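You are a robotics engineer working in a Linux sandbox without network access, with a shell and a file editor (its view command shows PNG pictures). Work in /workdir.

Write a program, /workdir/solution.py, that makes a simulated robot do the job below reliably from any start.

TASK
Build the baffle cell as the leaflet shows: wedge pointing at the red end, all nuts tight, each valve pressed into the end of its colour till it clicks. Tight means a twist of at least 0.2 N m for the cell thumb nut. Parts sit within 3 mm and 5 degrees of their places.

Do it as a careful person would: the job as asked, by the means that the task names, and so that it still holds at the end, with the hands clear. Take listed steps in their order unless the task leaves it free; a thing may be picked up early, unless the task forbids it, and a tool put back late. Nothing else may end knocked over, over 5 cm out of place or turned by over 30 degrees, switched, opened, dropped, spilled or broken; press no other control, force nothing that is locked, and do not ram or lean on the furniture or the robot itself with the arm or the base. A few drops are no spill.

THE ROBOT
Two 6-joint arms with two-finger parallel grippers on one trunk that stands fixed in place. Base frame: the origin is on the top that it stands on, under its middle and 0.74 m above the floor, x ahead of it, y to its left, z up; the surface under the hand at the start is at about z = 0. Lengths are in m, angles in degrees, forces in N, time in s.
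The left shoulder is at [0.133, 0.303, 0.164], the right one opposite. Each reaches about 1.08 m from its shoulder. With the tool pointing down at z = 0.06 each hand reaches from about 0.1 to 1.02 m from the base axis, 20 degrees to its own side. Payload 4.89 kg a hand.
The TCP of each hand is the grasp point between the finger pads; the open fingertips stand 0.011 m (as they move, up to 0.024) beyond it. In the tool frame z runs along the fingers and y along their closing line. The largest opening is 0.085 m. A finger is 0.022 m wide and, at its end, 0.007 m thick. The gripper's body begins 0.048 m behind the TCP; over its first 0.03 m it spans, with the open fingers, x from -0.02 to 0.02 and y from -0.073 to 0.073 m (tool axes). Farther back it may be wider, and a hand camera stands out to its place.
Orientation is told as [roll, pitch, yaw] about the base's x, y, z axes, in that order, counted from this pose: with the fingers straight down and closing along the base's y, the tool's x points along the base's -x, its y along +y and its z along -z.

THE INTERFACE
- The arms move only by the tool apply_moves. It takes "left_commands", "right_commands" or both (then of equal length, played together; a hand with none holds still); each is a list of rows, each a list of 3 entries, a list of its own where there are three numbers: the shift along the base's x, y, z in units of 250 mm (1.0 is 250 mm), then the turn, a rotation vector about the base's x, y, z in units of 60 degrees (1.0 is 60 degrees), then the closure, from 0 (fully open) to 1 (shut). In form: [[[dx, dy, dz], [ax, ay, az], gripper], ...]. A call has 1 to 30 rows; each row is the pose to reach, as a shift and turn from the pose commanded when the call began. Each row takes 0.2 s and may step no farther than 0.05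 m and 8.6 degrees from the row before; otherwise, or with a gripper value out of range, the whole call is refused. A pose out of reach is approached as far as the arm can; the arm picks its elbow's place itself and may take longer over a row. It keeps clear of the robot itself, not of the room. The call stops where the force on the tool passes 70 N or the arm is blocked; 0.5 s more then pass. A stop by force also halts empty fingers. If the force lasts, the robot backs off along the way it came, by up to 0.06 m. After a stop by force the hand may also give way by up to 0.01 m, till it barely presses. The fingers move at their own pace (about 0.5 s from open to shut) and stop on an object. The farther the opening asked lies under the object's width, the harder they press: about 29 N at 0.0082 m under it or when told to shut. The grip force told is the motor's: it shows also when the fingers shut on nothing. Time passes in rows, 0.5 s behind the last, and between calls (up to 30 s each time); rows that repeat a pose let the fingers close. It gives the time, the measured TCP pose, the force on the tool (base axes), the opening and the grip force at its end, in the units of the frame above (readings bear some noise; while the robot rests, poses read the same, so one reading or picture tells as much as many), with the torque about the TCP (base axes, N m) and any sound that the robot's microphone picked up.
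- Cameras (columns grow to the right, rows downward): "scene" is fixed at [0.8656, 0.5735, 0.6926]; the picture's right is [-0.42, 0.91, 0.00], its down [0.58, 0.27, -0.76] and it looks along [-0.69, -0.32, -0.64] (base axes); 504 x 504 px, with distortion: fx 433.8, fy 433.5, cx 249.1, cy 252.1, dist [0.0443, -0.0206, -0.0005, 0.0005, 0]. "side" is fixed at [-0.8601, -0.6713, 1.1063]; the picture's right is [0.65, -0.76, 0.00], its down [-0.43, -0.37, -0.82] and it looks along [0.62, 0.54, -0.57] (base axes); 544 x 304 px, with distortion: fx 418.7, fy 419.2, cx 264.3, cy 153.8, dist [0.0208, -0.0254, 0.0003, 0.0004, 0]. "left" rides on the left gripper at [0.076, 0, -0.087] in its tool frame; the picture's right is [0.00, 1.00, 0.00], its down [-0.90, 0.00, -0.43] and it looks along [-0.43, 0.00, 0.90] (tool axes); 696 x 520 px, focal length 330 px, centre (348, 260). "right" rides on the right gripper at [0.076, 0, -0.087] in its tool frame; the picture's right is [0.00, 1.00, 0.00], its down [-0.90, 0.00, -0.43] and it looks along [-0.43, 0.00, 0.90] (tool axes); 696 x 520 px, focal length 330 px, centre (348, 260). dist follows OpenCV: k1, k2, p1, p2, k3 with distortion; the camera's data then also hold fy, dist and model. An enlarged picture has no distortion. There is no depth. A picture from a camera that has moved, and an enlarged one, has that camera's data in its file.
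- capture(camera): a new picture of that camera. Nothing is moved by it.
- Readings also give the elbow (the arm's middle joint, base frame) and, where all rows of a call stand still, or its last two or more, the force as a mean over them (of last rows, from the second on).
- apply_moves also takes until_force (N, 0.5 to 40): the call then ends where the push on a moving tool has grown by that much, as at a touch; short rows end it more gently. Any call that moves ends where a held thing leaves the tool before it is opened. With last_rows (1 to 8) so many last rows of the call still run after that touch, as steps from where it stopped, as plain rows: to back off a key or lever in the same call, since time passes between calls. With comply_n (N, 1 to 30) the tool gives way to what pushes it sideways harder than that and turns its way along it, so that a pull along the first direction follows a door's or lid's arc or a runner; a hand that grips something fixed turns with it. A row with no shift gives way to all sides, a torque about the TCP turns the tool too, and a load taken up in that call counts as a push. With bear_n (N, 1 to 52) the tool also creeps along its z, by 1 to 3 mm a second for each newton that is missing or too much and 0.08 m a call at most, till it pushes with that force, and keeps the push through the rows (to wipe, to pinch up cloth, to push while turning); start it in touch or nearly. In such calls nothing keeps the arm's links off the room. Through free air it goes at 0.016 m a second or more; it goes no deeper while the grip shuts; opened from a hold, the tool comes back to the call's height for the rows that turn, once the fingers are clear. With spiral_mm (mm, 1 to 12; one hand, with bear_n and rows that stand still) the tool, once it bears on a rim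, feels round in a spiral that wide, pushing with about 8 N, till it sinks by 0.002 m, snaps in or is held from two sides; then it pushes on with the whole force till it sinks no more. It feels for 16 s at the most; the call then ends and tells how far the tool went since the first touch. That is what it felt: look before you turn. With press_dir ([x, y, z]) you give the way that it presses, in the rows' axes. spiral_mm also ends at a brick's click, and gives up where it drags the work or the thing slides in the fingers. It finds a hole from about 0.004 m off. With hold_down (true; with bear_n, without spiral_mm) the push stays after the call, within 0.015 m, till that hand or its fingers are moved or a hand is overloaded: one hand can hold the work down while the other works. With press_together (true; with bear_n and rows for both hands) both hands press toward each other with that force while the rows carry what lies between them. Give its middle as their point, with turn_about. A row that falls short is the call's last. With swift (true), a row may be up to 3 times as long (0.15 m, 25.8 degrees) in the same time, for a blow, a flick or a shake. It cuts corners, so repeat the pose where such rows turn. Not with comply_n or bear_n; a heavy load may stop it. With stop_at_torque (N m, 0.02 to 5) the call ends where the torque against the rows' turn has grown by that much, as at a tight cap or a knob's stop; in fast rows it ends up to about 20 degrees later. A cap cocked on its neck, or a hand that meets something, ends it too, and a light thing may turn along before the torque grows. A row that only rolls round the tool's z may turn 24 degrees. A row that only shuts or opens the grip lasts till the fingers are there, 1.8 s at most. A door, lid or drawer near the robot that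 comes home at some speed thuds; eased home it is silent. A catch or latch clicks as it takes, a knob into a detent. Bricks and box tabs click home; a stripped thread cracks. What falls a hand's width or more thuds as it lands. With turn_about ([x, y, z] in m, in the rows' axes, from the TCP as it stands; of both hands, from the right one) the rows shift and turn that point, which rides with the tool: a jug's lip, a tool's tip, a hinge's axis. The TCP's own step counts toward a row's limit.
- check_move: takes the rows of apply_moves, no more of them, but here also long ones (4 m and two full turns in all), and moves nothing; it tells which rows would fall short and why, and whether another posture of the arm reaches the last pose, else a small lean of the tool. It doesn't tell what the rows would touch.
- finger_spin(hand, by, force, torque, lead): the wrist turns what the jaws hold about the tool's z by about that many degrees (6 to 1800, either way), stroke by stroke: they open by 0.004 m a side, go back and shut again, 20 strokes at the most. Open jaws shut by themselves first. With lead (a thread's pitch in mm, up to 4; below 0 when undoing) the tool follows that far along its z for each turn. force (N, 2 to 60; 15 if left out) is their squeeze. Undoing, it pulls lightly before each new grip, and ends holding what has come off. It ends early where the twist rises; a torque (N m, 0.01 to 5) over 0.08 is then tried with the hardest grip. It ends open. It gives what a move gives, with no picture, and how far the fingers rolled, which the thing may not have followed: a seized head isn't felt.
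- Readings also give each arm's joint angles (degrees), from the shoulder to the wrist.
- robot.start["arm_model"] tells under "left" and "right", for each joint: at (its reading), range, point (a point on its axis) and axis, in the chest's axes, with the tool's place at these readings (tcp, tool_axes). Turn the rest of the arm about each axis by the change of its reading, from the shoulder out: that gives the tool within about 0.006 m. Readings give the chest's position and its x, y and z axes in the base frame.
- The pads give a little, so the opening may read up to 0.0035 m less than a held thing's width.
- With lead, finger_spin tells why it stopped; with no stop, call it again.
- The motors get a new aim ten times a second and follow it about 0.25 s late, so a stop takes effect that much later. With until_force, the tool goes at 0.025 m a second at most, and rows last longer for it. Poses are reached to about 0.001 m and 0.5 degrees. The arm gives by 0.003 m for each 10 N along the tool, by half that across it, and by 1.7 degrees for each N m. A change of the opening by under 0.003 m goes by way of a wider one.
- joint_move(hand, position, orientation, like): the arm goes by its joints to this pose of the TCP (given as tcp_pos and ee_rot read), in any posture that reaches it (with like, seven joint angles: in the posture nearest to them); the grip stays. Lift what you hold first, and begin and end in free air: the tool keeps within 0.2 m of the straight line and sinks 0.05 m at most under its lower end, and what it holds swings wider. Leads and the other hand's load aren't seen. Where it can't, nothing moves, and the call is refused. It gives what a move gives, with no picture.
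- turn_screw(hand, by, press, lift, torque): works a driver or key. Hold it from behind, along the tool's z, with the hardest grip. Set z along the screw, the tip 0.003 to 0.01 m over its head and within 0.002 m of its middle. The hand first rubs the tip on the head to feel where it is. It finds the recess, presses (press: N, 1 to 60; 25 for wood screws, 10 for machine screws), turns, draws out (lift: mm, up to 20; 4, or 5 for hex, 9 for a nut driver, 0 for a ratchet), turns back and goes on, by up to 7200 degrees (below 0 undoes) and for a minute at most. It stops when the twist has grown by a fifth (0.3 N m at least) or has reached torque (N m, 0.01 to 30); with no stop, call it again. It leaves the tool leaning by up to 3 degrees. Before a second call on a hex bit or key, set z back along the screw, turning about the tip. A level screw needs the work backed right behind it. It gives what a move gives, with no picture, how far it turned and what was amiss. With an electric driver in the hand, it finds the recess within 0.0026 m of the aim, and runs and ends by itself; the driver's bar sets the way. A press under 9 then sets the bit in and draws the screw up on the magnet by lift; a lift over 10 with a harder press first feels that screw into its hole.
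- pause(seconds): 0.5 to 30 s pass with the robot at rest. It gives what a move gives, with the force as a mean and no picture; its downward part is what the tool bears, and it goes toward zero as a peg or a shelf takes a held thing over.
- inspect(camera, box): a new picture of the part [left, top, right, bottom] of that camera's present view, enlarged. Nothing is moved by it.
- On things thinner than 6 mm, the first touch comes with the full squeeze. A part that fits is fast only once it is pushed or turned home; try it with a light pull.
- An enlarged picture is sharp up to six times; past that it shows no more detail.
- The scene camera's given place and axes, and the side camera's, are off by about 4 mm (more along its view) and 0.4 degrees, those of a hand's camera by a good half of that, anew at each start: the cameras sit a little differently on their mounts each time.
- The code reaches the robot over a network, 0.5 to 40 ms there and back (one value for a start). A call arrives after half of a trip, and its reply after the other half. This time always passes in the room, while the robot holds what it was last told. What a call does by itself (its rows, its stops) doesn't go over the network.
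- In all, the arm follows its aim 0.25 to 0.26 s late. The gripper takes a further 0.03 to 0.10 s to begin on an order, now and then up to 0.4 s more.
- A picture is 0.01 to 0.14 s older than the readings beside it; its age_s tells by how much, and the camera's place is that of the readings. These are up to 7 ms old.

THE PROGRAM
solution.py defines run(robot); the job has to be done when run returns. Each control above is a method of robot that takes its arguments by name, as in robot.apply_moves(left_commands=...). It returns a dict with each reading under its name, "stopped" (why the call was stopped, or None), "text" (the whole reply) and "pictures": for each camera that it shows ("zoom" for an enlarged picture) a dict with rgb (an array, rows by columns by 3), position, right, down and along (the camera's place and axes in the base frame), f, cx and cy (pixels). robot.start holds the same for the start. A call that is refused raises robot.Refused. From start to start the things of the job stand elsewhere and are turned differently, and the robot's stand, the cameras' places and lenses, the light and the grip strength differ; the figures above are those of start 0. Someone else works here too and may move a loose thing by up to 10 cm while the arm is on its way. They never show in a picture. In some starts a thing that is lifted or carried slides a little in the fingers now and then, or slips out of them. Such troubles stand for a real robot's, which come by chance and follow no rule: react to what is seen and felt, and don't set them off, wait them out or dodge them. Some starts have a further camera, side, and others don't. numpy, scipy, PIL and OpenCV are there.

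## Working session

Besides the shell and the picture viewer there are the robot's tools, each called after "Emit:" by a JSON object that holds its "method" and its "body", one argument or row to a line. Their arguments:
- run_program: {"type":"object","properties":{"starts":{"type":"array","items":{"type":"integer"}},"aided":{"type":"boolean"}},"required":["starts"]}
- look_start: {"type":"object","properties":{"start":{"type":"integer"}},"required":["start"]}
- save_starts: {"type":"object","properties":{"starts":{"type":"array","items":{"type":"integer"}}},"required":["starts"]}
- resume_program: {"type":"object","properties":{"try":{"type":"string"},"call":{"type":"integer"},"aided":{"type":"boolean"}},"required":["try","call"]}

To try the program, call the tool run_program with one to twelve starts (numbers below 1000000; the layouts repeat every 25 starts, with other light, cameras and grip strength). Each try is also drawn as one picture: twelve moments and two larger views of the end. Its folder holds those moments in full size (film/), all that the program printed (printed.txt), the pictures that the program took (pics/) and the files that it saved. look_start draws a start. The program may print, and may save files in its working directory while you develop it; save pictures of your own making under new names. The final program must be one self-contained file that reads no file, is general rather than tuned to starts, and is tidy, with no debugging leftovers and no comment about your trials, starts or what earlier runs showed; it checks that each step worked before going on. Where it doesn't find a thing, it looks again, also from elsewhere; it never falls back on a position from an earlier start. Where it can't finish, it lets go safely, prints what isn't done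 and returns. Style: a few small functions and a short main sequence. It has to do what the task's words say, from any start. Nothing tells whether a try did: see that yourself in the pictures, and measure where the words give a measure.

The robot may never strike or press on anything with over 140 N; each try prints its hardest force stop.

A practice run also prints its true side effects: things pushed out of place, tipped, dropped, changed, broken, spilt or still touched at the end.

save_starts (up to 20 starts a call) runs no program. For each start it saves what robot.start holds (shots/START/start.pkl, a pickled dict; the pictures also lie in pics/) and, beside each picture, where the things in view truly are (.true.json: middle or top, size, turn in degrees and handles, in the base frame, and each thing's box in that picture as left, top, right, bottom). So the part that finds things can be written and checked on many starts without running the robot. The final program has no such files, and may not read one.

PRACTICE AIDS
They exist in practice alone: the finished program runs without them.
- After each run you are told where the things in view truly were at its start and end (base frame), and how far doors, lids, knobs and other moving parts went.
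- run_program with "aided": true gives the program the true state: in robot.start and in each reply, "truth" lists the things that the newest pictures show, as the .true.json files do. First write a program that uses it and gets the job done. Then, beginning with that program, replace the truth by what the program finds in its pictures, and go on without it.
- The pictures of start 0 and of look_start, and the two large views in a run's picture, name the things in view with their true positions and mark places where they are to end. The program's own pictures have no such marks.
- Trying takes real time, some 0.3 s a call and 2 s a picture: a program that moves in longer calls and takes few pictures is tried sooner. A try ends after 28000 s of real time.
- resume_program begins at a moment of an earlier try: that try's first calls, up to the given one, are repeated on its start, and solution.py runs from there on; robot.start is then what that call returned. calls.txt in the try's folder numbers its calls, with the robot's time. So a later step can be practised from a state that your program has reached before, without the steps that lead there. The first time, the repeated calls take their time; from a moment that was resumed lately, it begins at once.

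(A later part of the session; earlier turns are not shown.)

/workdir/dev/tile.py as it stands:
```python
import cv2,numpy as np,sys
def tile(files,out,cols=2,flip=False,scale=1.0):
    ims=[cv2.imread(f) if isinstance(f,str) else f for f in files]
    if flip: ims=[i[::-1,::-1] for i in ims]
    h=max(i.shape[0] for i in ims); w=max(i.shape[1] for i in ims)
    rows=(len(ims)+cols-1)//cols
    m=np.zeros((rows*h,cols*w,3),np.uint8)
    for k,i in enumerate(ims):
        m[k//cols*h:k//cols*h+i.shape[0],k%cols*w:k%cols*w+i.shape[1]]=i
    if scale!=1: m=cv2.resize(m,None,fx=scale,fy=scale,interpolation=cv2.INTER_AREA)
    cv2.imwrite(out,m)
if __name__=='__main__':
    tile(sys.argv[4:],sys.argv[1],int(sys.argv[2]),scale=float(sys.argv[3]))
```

Emit:
{"method": "run_program", "body": {
  "starts": [9,14,106]
}}

```text
start 9: the program ran to its end; ended at 1817 s after 824 calls; force stops 0; side effects: none; picture: runs/019_start9/film.png
truly, at the start (base frame, m): baffle cell base middle [0.216, 0.049, 0.026], turned -8.0 degrees; yellow wedge baffle middle [0.107, -0.206, 0.005], turned 68.0 degrees; green diamond baffle middle [0.267, -0.124, 0.005], turned -105.0 degrees; orange bar baffle middle [0.234, -0.18, 0.005], turned 139.0 degrees; black spacer strip middle [0.255, 0.411, 0.005], turned -90.0 degrees; black spacer strip middle [0.182, 0.253, 0.005], turned 94.0 degrees; clear cell window middle [0.333, 0.321, 0.015], turned -86.0 degrees; cell thumb nut middle [0.178, -0.055, 0.008], turned 165.0 degrees; cell thumb nut middle [0.335, -0.171, 0.008], turned -101.0 degrees; cell thumb nut middle [0.318, -0.292, 0.008], turned 4.0 degrees; cell thumb nut middle [0.469, -0.159, 0.008], turned 180.0 degrees; red cell valve middle [0.416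, -0.011, 0.029], turned 167.0 degrees; blue cell valve middle [0.352, 0.15, 0.029], turned 67.0 degrees; leaflet middle [0.612, 0.094, 0.133], turned -90.0 degrees; fitting stand middle [0.425, 0.17, 0.01], turned -90.0 degrees; baffle logbook middle [0.595, 0.48, 0.007], turned -86.0 degrees
truly, at the end (base frame, m): baffle cell base middle [0.215, 0.045, 0.026], turned -7.0 degrees; yellow wedge baffle middle [0.161, 0.051, 0.018], turned -7.0 degrees; green diamond baffle middle [0.215, 0.044, 0.018], turned -8.0 degrees; orange bar baffle middle [0.266, 0.038, 0.018], turned 173.0 degrees; black spacer strip middle [0.211, 0.012, 0.018], turned -8.0 degrees; black spacer strip middle [0.219, 0.078, 0.018], turned 173.0 degrees; clear cell window middle [0.215, 0.044, 0.038], turned -7.0 degrees; cell thumb nut middle [0.133, 0.022, 0.042], turned 157.0 degrees; cell thumb nut middle [0.296, 0.068, 0.042], turned -94.0 degrees; cell thumb nut middle [0.288, 0.002, 0.05], turned 60.0 degrees; cell thumb nut middle [0.141, 0.087, 0.042], turned -148.0 degrees; red cell valve middle [0.416, -0.011, 0.029], turned 167.0 degrees; blue cell valve middle [0.352, 0.15, 0.029], turned 67.0 degrees
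[1326] Setback: the thumb nut is not in the hand.
[1444] Setback: the thumb nut is not where it was.
[1525] Setback: no thumb nut is to be seen.
[1638] Setback: the thumb nut is not where it was.
[1719] Setback: no thumb nut is to be seen.
[1806] Setback: no thumb nut is to be seen.
[1806] Stopped: the thumb nut could not be fitted. Not done: thumb nut, red valve, blue valve.

start 14: the program ran to its end; ended at 736 s after 371 calls; force stops 0; side effects: none; picture: runs/019_start14/film.png
truly, at the start (base frame, m): baffle cell base middle [0.273, 0.107, 0.026], turned -91.0 degrees; yellow wedge baffle middle [0.341, -0.073, 0.005], turned 48.0 degrees; green diamond baffle middle [0.096, 0.083, 0.005], turned -59.0 degrees; orange bar baffle middle [0.212, -0.131, 0.005], turned 161.0 degrees; black spacer strip middle [0.142, 0.26, 0.005], turned -96.0 degrees; black spacer strip middle [0.262, 0.459, 0.005], turned 106.0 degrees; clear cell window middle [0.401, 0.374, 0.015], turned -90.0 degrees; cell thumb nut middle [0.278, -0.121, 0.008], turned -118.0 degrees; cell thumb nut middle [0.426, -0.025, 0.008], turned -133.0 degrees; cell thumb nut middle [0.413, -0.114, 0.008], turned -102.0 degrees; cell thumb nut middle [0.313, -0.251, 0.008], turned 169.0 degrees; red cell valve middle [0.363, 0.119, 0.029], turned -174.0 degrees; blue cell valve middle [0.43, 0.2, 0.037], turned -90.0 degrees; leaflet middle [0.583, 0.079, 0.133], turned -85.0 degrees; baffle logbook middle [0.595, 0.48, 0.007], turned -86.0 degrees; fitting stand middle [0.425, 0.17, 0.01], turned -90.0 degrees
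truly, at the end (base frame, m): baffle cell base middle [0.273, 0.107, 0.026], turned -91.0 degrees; yellow wedge baffle middle [0.275, 0.162, 0.018], turned -91.0 degrees; green diamond baffle middle [0.273, 0.133, 0.023], turned 90.0 degrees; orange bar baffle middle [0.212, -0.131, 0.005], turned 161.0 degrees; black spacer strip middle [0.142, 0.26, 0.005], turned -96.0 degrees; black spacer strip middle [0.262, 0.459, 0.005], turned 106.0 degrees; clear cell window middle [0.401, 0.374, 0.015], turned -90.0 degrees; cell thumb nut middle [0.278, -0.121, 0.008], turned -118.0 degrees; cell thumb nut middle [0.426, -0.025, 0.008], turned -133.0 degrees; cell thumb nut middle [0.413, -0.114, 0.008], turned -102.0 degrees; cell thumb nut middle [0.313, -0.251, 0.008], turned 169.0 degrees; red cell valve middle [0.363, 0.119, 0.029], turned -174.0 degrees; blue cell valve middle [0.43, 0.2, 0.037], turned -90.0 degrees
[261] Setback: the diamond baffle is not in the hand.
[384] Setback: the diamond baffle is not where it was.
[472] Setback: the diamond baffle is not where it was.
[561] Setback: the diamond baffle is not where it was.
[648] Setback: the diamond baffle is not where it was.
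[729] Setback: no diamond baffle is to be seen.
[729] Stopped: the diamond baffle could not be fitted. Not done: diamond baffle, bar baffle, spacer strip, spacer strip, window, thumb nut, thumb nut, thumb nut, thumb nut, red valve, blue valve.

start 106: the program ran to its end; ended at 1200 s after 648 calls; force stops 0; side effects: none; picture: runs/019_start106/film.png
truly, at the start (base frame, m): baffle cell base middle [0.301, 0.103, 0.026], turned -91.0 degrees; yellow wedge baffle middle [0.317, -0.26, 0.005], turned -108.0 degrees; green diamond baffle middle [0.204, -0.013, 0.005], turned -169.0 degrees; orange bar baffle middle [0.275, -0.161, 0.005], turned -43.0 degrees; black spacer strip middle [0.099, 0.227, 0.005], turned 110.0 degrees; black spacer strip middle [0.281, 0.366, 0.005], turned -103.0 degrees; clear cell window middle [0.415, 0.37, 0.015], turned -88.0 degrees; cell thumb nut middle [0.225, -0.076, 0.008], turned -172.0 degrees; cell thumb nut middle [0.39, -0.103, 0.008], turned 40.0 degrees; cell thumb nut middle [0.293, -0.096, 0.008], turned 26.0 degrees; cell thumb nut middle [0.47, -0.102, 0.008], turned -86.0 degrees; red cell valve middle [0.462, -0.012, 0.029], turned 26.0 degrees; blue cell valve middle [0.376, 0.179, 0.011], turned 165.0 degrees; baffle logbook middle [0.595, 0.48, 0.007], turned -86.0 degrees; leaflet middle [0.605, 0.079, 0.133], turned -89.0 degrees; fitting stand middle [0.413, 0.16, 0.01], turned -90.0 degrees
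truly, at the end (base frame, m): baffle cell base middle [0.301, 0.103, 0.026], turned -91.0 degrees; yellow wedge baffle middle [0.302, 0.158, 0.018], turned -91.0 degrees; green diamond baffle middle [0.301, 0.102, 0.018], turned -91.0 degrees; orange bar baffle middle [0.301, 0.051, 0.018], turned 89.0 degrees; black spacer strip middle [0.268, 0.104, 0.018], turned 89.0 degrees; black spacer strip middle [0.334, 0.102, 0.018], turned -91.0 degrees; clear cell window middle [0.3, 0.104, 0.038], turned -91.0 degrees; cell thumb nut middle [0.225, -0.076, 0.008], turned -172.0 degrees; cell thumb nut middle [0.39, -0.103, 0.008], turned 40.0 degrees; cell thumb nut middle [0.293, -0.096, 0.008], turned 26.0 degrees; cell thumb nut middle [0.47, -0.102, 0.008], turned -86.0 degrees; red cell valve middle [0.462, -0.012, 0.029], turned 26.0 degrees; blue cell valve middle [0.376, 0.179, 0.011], turned 165.0 degrees
[353] Setback: the right arm has no free way to [0.33 0.08 0.1 ].
[623] Setback: the right arm stopped in row 8 (right hand): the held thing left the tool; the commanded pose is now the measured one.
[764] Setback: the cell base is not where it was.
[886] Setback: the window is not where it was.
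[983] Setback: the window is not where it was.
[1080] Setback: the window is not where it was.
[1191] Setback: the window is not where it was.
[1191] Stopped: the window could not be fitted. Not done: window, thumb nut, thumb nut, thumb nut, thumb nut, red valve, blue valve.
```

```bash
cd /workdir; grep -n -B14 -A3 -m1 Setback runs/019_start9/log.txt | cut -c1-220; echo; grep -B16 -A4 -m1 Setback runs/019_start14/log.txt | cut -c1-220; echo;  grep -B9 -A1 -m2 Setback runs/019_start106/log.txt | cut -c1-220
```

```text
161-[1240.2 #533] spin 1080.0 7 None [0.1418, 0.088, 0.0633]
162-[1260.9 #534] spin 41.0 2 the twist at the wrist rose to the torque asked for [0.1413, 0.0874, 0.063]
163-[1271.3 #542] o082 examine cell base right 0.55 [213.4  44.4  -0. ] [-0.   0.  -7.2] moved [-0.5 -1.5 -0. ] [0.  0.  0.7]
164-[1279.1 #548] o083 examine thumb nut right 0.95 [140.   87.   34.6] [ 0.  -0.  -6.8] moved [-0.2  0.1 -0.4] [ 0.  -0.   0.4]
165-[1279.1 #548] misfit thumb nut False [-0.2  0.1 -0.4] [ 0.  -0.   0.4]
166-[1279.1 #548] ===== fit_part thumb nut
167-[1288.3 #554] o084 examine thumb nut right 0.85 [ 316.7 -292.5   -0. ] [0.  0.  0.6] moved [-0.3  1.5 -0. ] [0.  0.  0.6]
168-[1291.3 #556] choose thumb nut ('right', np.float64(11.8), array([ 0. ,  0. , 27.9]), array([  0., 180.,   0.])) 1.4
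169-[1294.7 #558] o085 confirm thumb nut right 1.0 [ 316.5 -292.2   -0. ] [0.  0.  0.5] moved [-0.2  0.3 -0. ] [-0.   0.  -0.1]
170-[1303.0 #562] play {'until_force': 6} None off [0.6 0.1 0.9] F [0.4, -0.8, 0.7] w 0.0392
171-[1303.0 #563] o086 confirm thumb nut right 1.0 [ 316.6 -292.    -0. ] [-0.   0.   0.5] moved [0.1 0.2 0. ] [-0.  0. -0.]
172-[1306.4 #565] play {'until_force': 10} None off [-0.2  0.  -0.6] F [0.6, -0.3, -1.1] w 0.0269
173-[1312.0 #569] o087 confirm cell base right 0.21 [213.4  44.4  -0. ] [-0.   0.  -7.2] moved [-0.   0.1 -0. ] [-0.  0.  0.]
174-[1320.5 #576] o088 examine cell base right 0.53 [213.4  44.4  -0. ] [-0.   0.  -7.2] moved [-0.  0. -0.] [-0.  0. -0.]
175:[1325.8 #578] Setback: the thumb nut is not in the hand.
176-[1336.2 #584] play {'until_force': 4} None off [ 0.9  0.3 -0.1] F [-0.2, -0.6, 0.0] w 0.0853
177-[1338.0 #585] play {'until_force': 3} None off [-0.   0.6 -0.9] F [0.4, 0.1, 0.2] w 0.0853
178-[1385.3 #609] o089 things 5.4 [('cell base', 212, 45, 0), ('leaflet', 515, 93, 0), ('thumb nut', 275, -42, 0), ('red valve', 416, -9, 4), ('blue valve', 356, 147, 4), ('fitting stand', 425, 168, 0)]

[ 177.2 #98] o009 confirm cell base right 0.78 [273.6 108.5  -0. ] [  0.    0.  -91.3] moved [-0.2  0.1 -0. ] [-0. -0.  0.]
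[ 177.2 #99] o010 look_in_hand wedge baffle right 0.89 [ 4.  -0.2 25.8] [ -0.2 180.    0.1] moved [-0.1 -0.3  0.1] [-0.   0.1 -0.2]
[ 184.4 #103] play {'until_force': 5} 6 (right hand): the force on the tool changed by as muc off [0.2 0.6 1.7] F [0.1, -0.9, 0.5] w 0.0262
[ 184.4 #103] lower True -0.4
[ 195.7 #112] o011 examine cell base right 0.48 [273.6 108.7  -0. ] [  0.    0.  -91.4] moved [-0.   0.2 -0. ] [-0.   0.  -0.1]
[ 202.4 #118] o012 examine wedge baffle right 0.99 [275.6 160.7  11.6] [  0.   0. -91.] moved [ 0.6 -0.  -1.4] [-0.   0.   0.4]
[ 202.4 #118] misfit wedge baffle False [ 0.   0.6 -1.4] [-0.  -0.   0.4]
[ 202.4 #118] ===== fit_part diamond baffle
[ 210.8 #124] o013 examine diamond baffle right 0.86 [96.9 84.1 -0. ] [ -0.   -0.  121.4] moved [-1.1  0.1 -0. ] [ 0.  -0.   1.4]
[ 221.2 #129] choose diamond baffle ('left', np.float64(5.3), array([ 0. ,  0. , 26.1]), array([169.3, -61.3,   0. ])) 0.7
[ 226.5 #131] o014 confirm diamond baffle left 0.9 [96.3 84.2 -0. ] [ -0.   -0.  120.9] moved [-0.5  0.1 -0. ] [ 0.  -0.  -0.5]
[ 234.6 #135] play {'until_force': 6} None off [0.4 0.6 0. ] F [-0.2, 0.0, -0.3] w 0.0349
[ 234.6 #136] o015 confirm diamond baffle left 0.95 [95.9 84.1 -0. ] [ -0.  -0. 121.] moved [-0.5 -0.1 -0. ] [0. 0. 0.]
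[ 237.9 #138] play {'until_force': 10} None off [-0.2 -0.3 -0.1] F [-0.2, 0.5, -0.2] w 0.0229
[ 247.9 #143] o016 confirm cell base left 0.22 [273.7 108.6   0. ] [  0.    0.  -91.4] moved [ 0.1 -0.1  0. ] [-0.  0. -0.]
[ 256.3 #150] o017 examine cell base left 0.56 [272.9 108.   -0. ] [  0.    0.  -91.7] moved [-0.8 -0.7 -0. ] [-0.   0.  -0.3]
[ 261.2 #152] Setback: the diamond baffle is not in the hand.
[ 279.9 #159] play {'until_force': 4} None off [ 0.1 -0.2  0.5] F [0.2, 0.0, 0.4] w 0.0855
[ 281.6 #160] play {'until_force': 3} None off [-0.1 -0.4  0.2] F [0.0, -0.2, 0.5] w 0.0855
[ 336.0 #186] o018 things 12.7 [('cell base', 272, 108, 0), ('leaflet', 488, 72, 0), ('spacer strip', 263, 462, 0), ('spacer strip', 143, 261, 0), ('diamond baffle', 269, 132, 0), ('bar baffle', 212, -129, 0), ('thumb nu
[ 356.8 #192] o019 examine cell base left 0.66 [273.1 108.1   0. ] [ -0.   -0.  -91.7] moved [1.1 0.1 0. ] [-0.  -0.   0.3]

[ 325.3 #202] o026 examine bar baffle right 0.99 [300.8  51.8  13.1] [  0.   -0.  -90.8] moved [0.7 0.1 0.1] [-0.   0.  -0.1]
[ 325.3 #202] misfit bar baffle False [-0.1  0.7  0.1] [-0.  -0.  -0.1]
[ 325.3 #202] ===== fit_part spacer strip
[ 333.2 #208] o027 examine spacer strip right 0.97 [ 99.  227.4  -0. ] [ -0.    0.  109.8] moved [-2.  -3.6 -0. ] [-0.  -0.   1.8]
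[ 334.9 #210] choose spacer strip ('right', np.float64(8.3), array([-27. ,   0. ,  26.2]), array([  0., 180.,   0.])) 0.2
[ 339.1 #212] o028 confirm spacer strip right 0.98 [ 98.8 227.2  -0. ] [ -0.    0.  109.7] moved [-0.2 -0.2 -0. ] [-0.  -0.  -0.1]
[ 347.0 #216] play {'until_force': 6} None off [-0.7  0.6 -0.6] F [-0.8, 0.4, 0.7] w 0.0338
[ 347.0 #217] o029 confirm spacer strip right 0.89 [ 98.9 227.4  -0. ] [ -0.    0.  109.7] moved [0.1 0.2 0. ] [-0. -0.  0.]
[ 350.8 #219] play {'until_force': 10} None off [-1.  -0.  -0.2] F [0.0, -0.5, -1.0] w 0.0219
[ 352.6 #220] Setback: the right arm has no free way to [0.33 0.08 0.1 ].
[ 365.5 #225] o030 look_in_hand spacer strip right 0.86 [-26.3   0.2  25.7] [   0.3 -179.9   -0. ] moved [ 0.   0.6 -0. ] [ 0.   0.3 -0. ]
--
[ 592.2 #356] ===== fit_part window
[ 600.4 #362] o049 examine window right 1.0 [414.7 370.8  -0. ] [-0.   0.  91.9] moved [-1.3  1.8 -0. ] [-0.   0.  -1.1]
[ 603.8 #364] choose window ('right', np.float64(11.8), array([ 0. ,  0. , 37.2]), array([ 46.6, 173.9,   0. ])) 1.9
[ 607.4 #366] o050 confirm window right 0.99 [414.6 370.5  -0. ] [-0.   0.  91.9] moved [-0.  -0.3 -0. ] [-0. -0.  0.]
[ 615.5 #370] play {'until_force': 6} None off [-0.2  0.2 -0.5] F [-0.3, -0.4, -0.1] w 0.0335
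[ 615.5 #371] o051 confirm window right 0.79 [414.3 370.6  -0. ] [-0.   0.  91.9] moved [-0.3  0.1 -0. ] [0.  0.  0.1]
[ 618.8 #373] play {'until_force': 10} None off [ 0.2 -0.4  0.8] F [-0.6, -0.2, -2.9] w 0.0217
[ 623.0 #376] heard: thud
[ 623.0 #376] play {} 8 (right hand): the held thing left the tool; the comma off [ 68.  156.   42.9] F [-0.5, 0.5, 1.4] w 0.0
[ 623.0 #376] Setback: the right arm stopped in row 8 (right hand): the held thing left the tool; the commanded pose is now the measured one.
[ 669.1 #399] o052 things 10.6 [('cell base', 302, 105, 0), ('leaflet', 512, 78, 0), ('thumb nut', 470, -102, 0), ('thumb nut', 224, -75, 0), ('thumb nut', 389, -102, 0), ('thumb nut', 293, -96, 0), ('red valve', 464, -1
```

```bash
cd /workdir; for r in 019_start9 019_start14 019_start106; do ls -l --time-style=full-iso runs/$r/o*.jpg | awk '{print $7,$9}' | sed -n '1p;12p;$p' | cut -c1-8,19-; done; grep -A22 -m1 'held thing left' runs/019_start106/log.txt | cut -c1-250 | tail -20;  python3 dev/tile.py /tmp/a.jpg 1 1 runs/019_start14/o011_examine.jpg runs/019_start9/o082_examine.jpg
```

```text
16:53:25 runs/019_start9/o002_calibrate.jpg
16:56:52 runs/019_start9/o013_examine.jpg
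17:38:45 runs/019_start9/o112_examine.jpg
16:53:24 runs/019_start14/o002_calibrate.jpg
16:56:07 runs/019_start14/o013_examine.jpg
17:08:47 runs/019_start14/o037_examine.jpg
16:53:28 runs/019_start106/o002_calibrate.jpg
16:56:16 runs/019_start106/o013_examine.jpg
17:20:19 runs/019_start106/o079_examine.jpg
[ 689.2 #406] o053 examine cell base left 0.51 [300.8 103.3   0. ] [ -0.   -0.  -90.8] moved [-1.2 -1.7  0. ] [-0.  -0.   1.2]
[ 699.2 #412] o054 examine red valve left 0.63 [463.3 -15.4  -0. ] [-0. -0. 26.] moved [-0.7 -0.4 -4. ] [-0. -0. 26.]
[ 710.7 #418] o055 examine blue valve left 0.49 [392.3 204.5   9.4] [  80.1   69.4 -128.6] moved [30.3 36.5 49.4] [  80.1   69.4 -128.6]
[ 719.8 #424] o056 examine window left 0.9 [400.8 356.8  -0. ] [ 0.   0.  86.1] moved [-0.2 -0.2 -0. ] [-0.   0.  -0.9]
[ 723.5 #426] choose window ('left', np.float64(11.5), array([ 0. ,  0. , 37.2]), array([155.9,  90. ,   0. ])) 2.2
[ 725.9 #428] o057 confirm window left 0.98 [400.9 356.4  -0. ] [ 0.  -0.  86.2] moved [ 0.1 -0.4 -0. ] [ 0. -0.  0.]
[ 733.8 #432] play {'until_force': 6} None off [ 0.4  0.6 -0.7] F [1.0, 0.5, 0.0] w 0.0344
[ 733.8 #433] o058 confirm window left 0.7 [400.5 356.5  -0. ] [ 0.  -0.  86.2] moved [-0.4  0.1 -0. ] [ 0. -0.  0.]
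[ 737.2 #435] play {'until_force': 10} None off [ 1.8 -0.4  0.1] F [-0.4, 0.2, -1.9] w 0.0215
[ 744.6 #439] o059 confirm cell base left 0.62 [300.7 103.3  -0. ] [ -0.   -0.  -90.8] moved [-0.1 -0.  -0. ] [-0. -0.  0.]
[ 744.6 #440] o060 look_in_hand window left 0.74 [ 0.2 -0.5 36.7] [155.8  89.8  -0.3] moved [0.2 0.5 0.1] [-0.1  0.2 -0.1]
[ 751.6 #444] play {'until_force': 5} 7 (left hand): the force on the tool changed by as much off [-0.   0.9 19.3] F [0.6, -1.2, -2.4] w 0.0215
[ 752.9 #445] play {'bear_n': 10, 'press_dir': [0, 0, -1]} None off [  0.4  -0.5 -12.5] F [-0.6, 0.4, -2.1] w 0.0215
[ 752.9 #445] lower False 4.8
[ 756.0 #446] play {'until_force': 15} None off [-0.1  0.   0.2] F [-0.8, -0.1, -2.5] w 0.0215
[ 763.9 #453] o061 examine cell base left 0.43 [300.8 103.2  -0. ] [ -0.   -0.  -90.8] moved [ 0.1 -0.1 -0. ] [ 0.  0. -0.]
[ 763.9 #453] Setback: the cell base is not where it was.
[ 780.7 #459] play {'until_force': 4} None off [ 0.5 -0.5  0.4] F [0.1, 0.4, -0.3] w 0.0853
[ 782.4 #460] play {'until_force': 3} None off [-0.  -0.5  0.7] F [-0.3, 0.4, -0.7] w 0.0853
[ 836.6 #485] o062 things 9.0 [('cell base', 302, 105, 0), ('leaflet', 512, 78, 0), ('thumb nut', 389, -102, 0), ('thumb nut', 470, -102, 0), ('thumb nut', 293, -96, 0), ('thumb nut', 224, -75, 0), ('red valve', 464, -15, 4), ('blue valve', 365, 168,
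```

View /tmp/a.jpg

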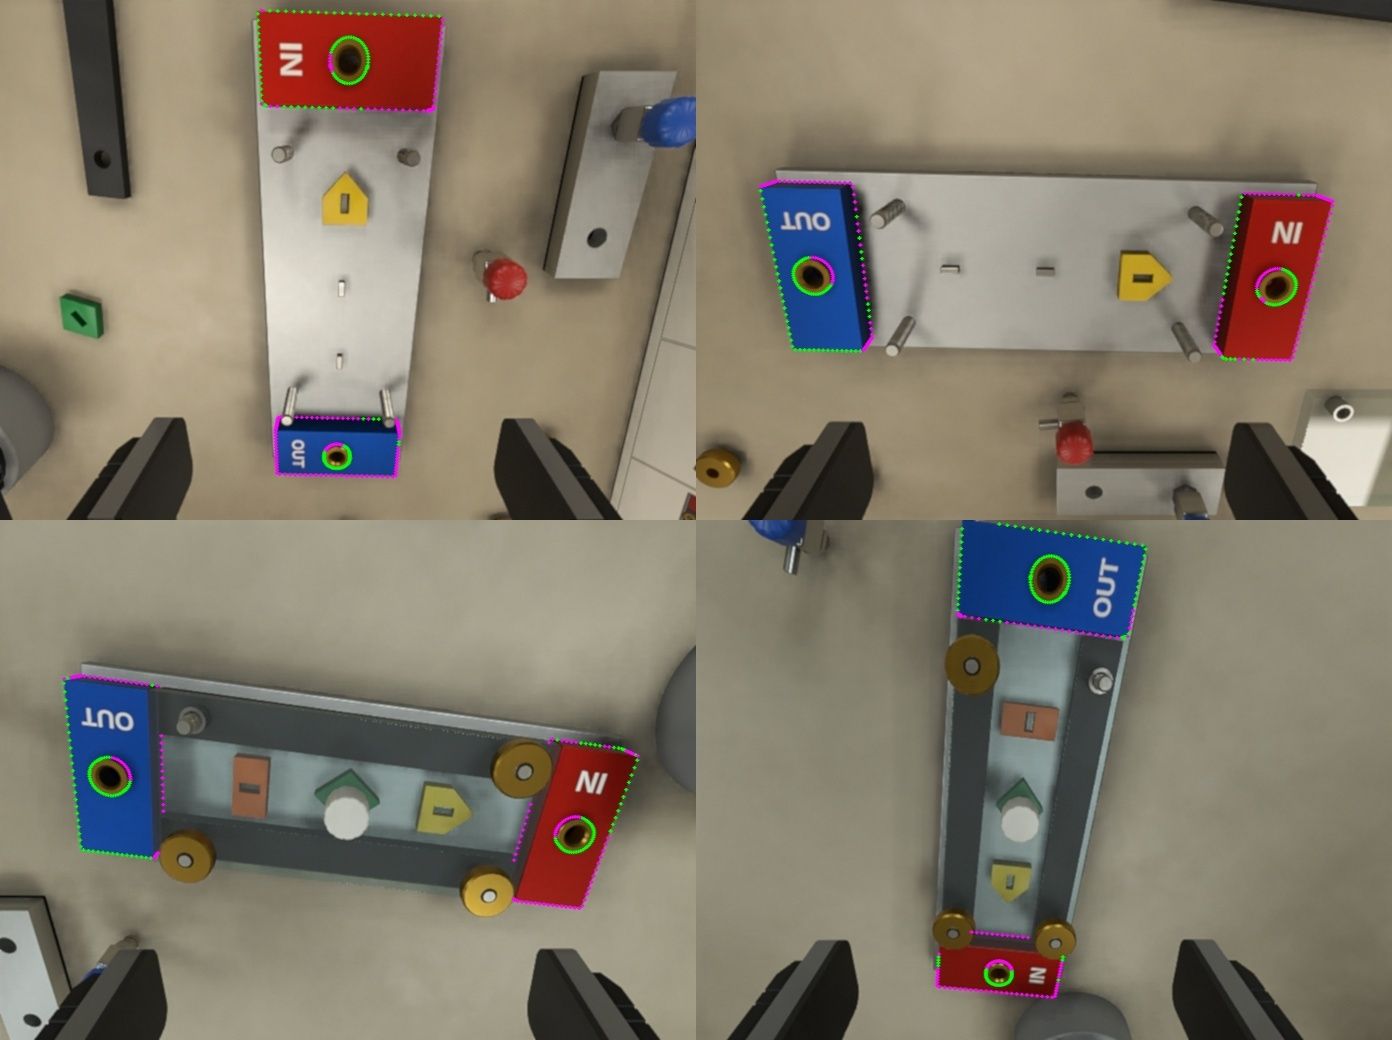

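```bash
cd /workdir; grep -h 'examine diamond' runs/019_start14/log.txt | cut -c1-200 | tail -7; grep -h 'examine blue' runs/019_start106/log.txt | cut -c1-200; python3 - <<'E'
import os,re,glob
r='runs/019_start9'
t0=None
for l in open(r+'/log.txt'):
    m=re.search(r'\[\s*([\d.]+) #(\d+)\] (o\d+) examine (.*?) (left|right)',l)
    if m:
        t=os.path.getmtime(glob.glob(f'{r}/{m[3]}_*.jpg')[0]); t0=t0 or t
        if 'cell' in m[4]: print(m[1],m[2],round(t-t0),end=' | ')
E
f=$(grep -h 'examine diamond' runs/019_start14/log.txt | sed -n 2p | grep -o 'o0[0-9]*' | head -1); python3 dev/tile.py /tmp/a.jpg 1 1 runs/019_start14/${f}_examine.jpg runs/019_start106/o055_examine.jpg runs/019_start106/o004_examine.jpg
```

```text
[ 210.8 #124] o013 examine diamond baffle right 0.86 [96.9 84.1 -0. ] [ -0.   -0.  121.4] moved [-1.1  0.1 -0. ] [ 0.  -0.   1.4]
[ 141.7 #77] o005 examine blue valve right 0.61 [390.2 206.5   6.2] [  72.7   70.2 -131.7] moved [31.2 35.5 26.2] [  72.7   70.2 -131.7]
[ 461.5 #271] o034 examine blue valve left 0.51 [392.5 204.5   9.4] [ 53.  -57.8  11.7] moved [30.5 36.5 49.4] [ 53.  -57.8  11.7]
[ 710.7 #418] o055 examine blue valve left 0.49 [392.3 204.5   9.4] [  80.1   69.4 -128.6] moved [30.3 36.5 49.4] [  80.1   69.4 -128.6]
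[ 873.5 #503] o065 examine blue valve left 0.53 [388.8 206.6   7.1] [-37.7 -90.5 124.5] moved [23.8 38.6 47.1] [-37.7 -90.5 124.5]
[ 969.4 #545] o069 examine blue valve left 0.46 [393.2 204.   10.5] [ 52.8 -59.8  11.6] moved [31.2 36.  50.5] [ 52.8 -59.8  11.6]
[1066.7 #588] o073 examine blue valve left 0.46 [392.4 204.6   9.3] [ 54.1 -56.9  10.2] moved [30.4 36.6 49.3] [ 54.1 -56.9  10.2]
[1164.7 #631] o077 examine blue valve left 0.55 [389.3 205.7   5.8] [  72.9   67.  -130.4] moved [24.3 37.7 45.8] [  72.9   67.  -130.4]
223.6 115 135 | 280.4 156 228 | 335.4 197 319 | 396.1 238 415 | 460.8 281 522 | 524.7 322 623 | 581.8 363 715 | 772.0 395 1056 | 830.2 436 1143 | 1017.8 468 1477 | 1083.0 510 1588 | 1271.3 542 1963 | 1320.5 576 2035 | 1399.3 615 2136 | 1505.9 670 2281 | 1592.7 712 2388 | 1699.3 767 2520 | 1786.3 809 2642 | [ WARN:0@0.008] global loadsave.cpp:275 findDecoder imread_('runs/019_start14/_examine.jpg'): can't open/read file: check file path/integrity
Traceback (most recent call last):
  File "/workdir/dev/tile.py", line 13, in <module>
    tile(sys.argv[4:],sys.argv[1],int(sys.argv[2]),scale=float(sys.argv[3]))
    ~~~~^^^^^^^^^^^^^^^^^^^^^^^^^^^^^^^^^^^^^^^^^^^^^^^^^^^^^^^^^^^^^^^^^^^^
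  File "/workdir/dev/tile.py", line 5, in tile
    h=max(i.shape[0] for i in ims); w=max(i.shape[1] for i in ims)
  File "/workdir/dev/tile.py", line 5, in <genexpr>
    h=max(i.shape[0] for i in ims); w=max(i.shape[1] for i in ims)
          ^^^^^^^
AttributeError: 'NoneType' object has no attribute 'shape'
```

View /tmp/a.jpg

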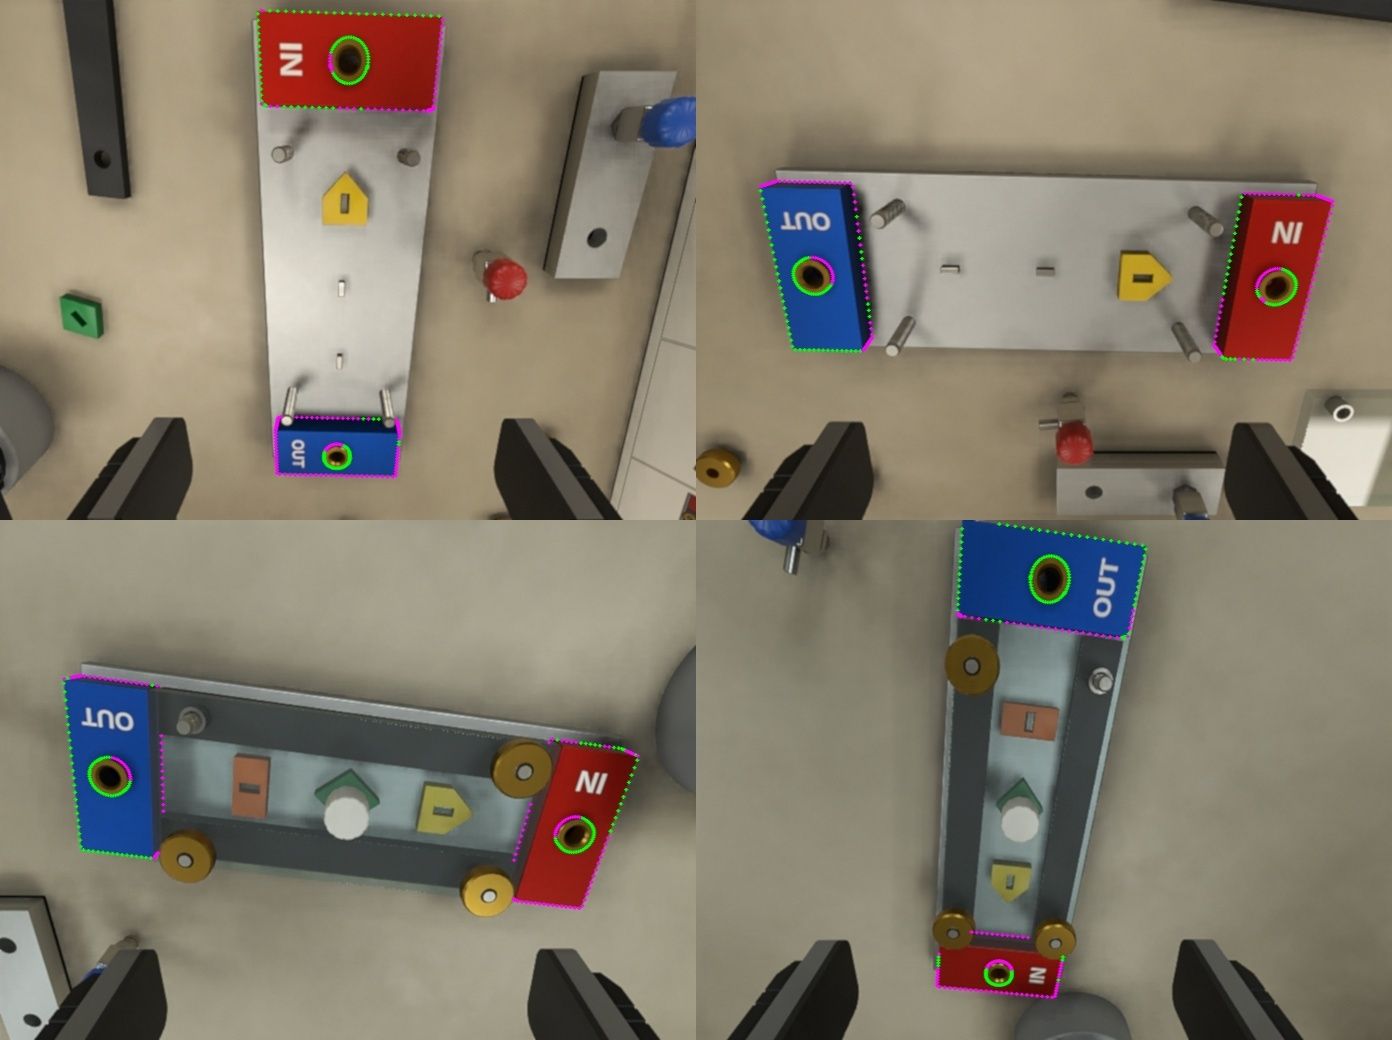

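```bash
cd /workdir; python3 dev/tile.py /tmp/a.jpg 1 1 runs/019_start106/o005_examine.jpg runs/019_start106/o055_examine.jpg runs/019_start106/o069_examine.jpg
```

```text
(no output)
```

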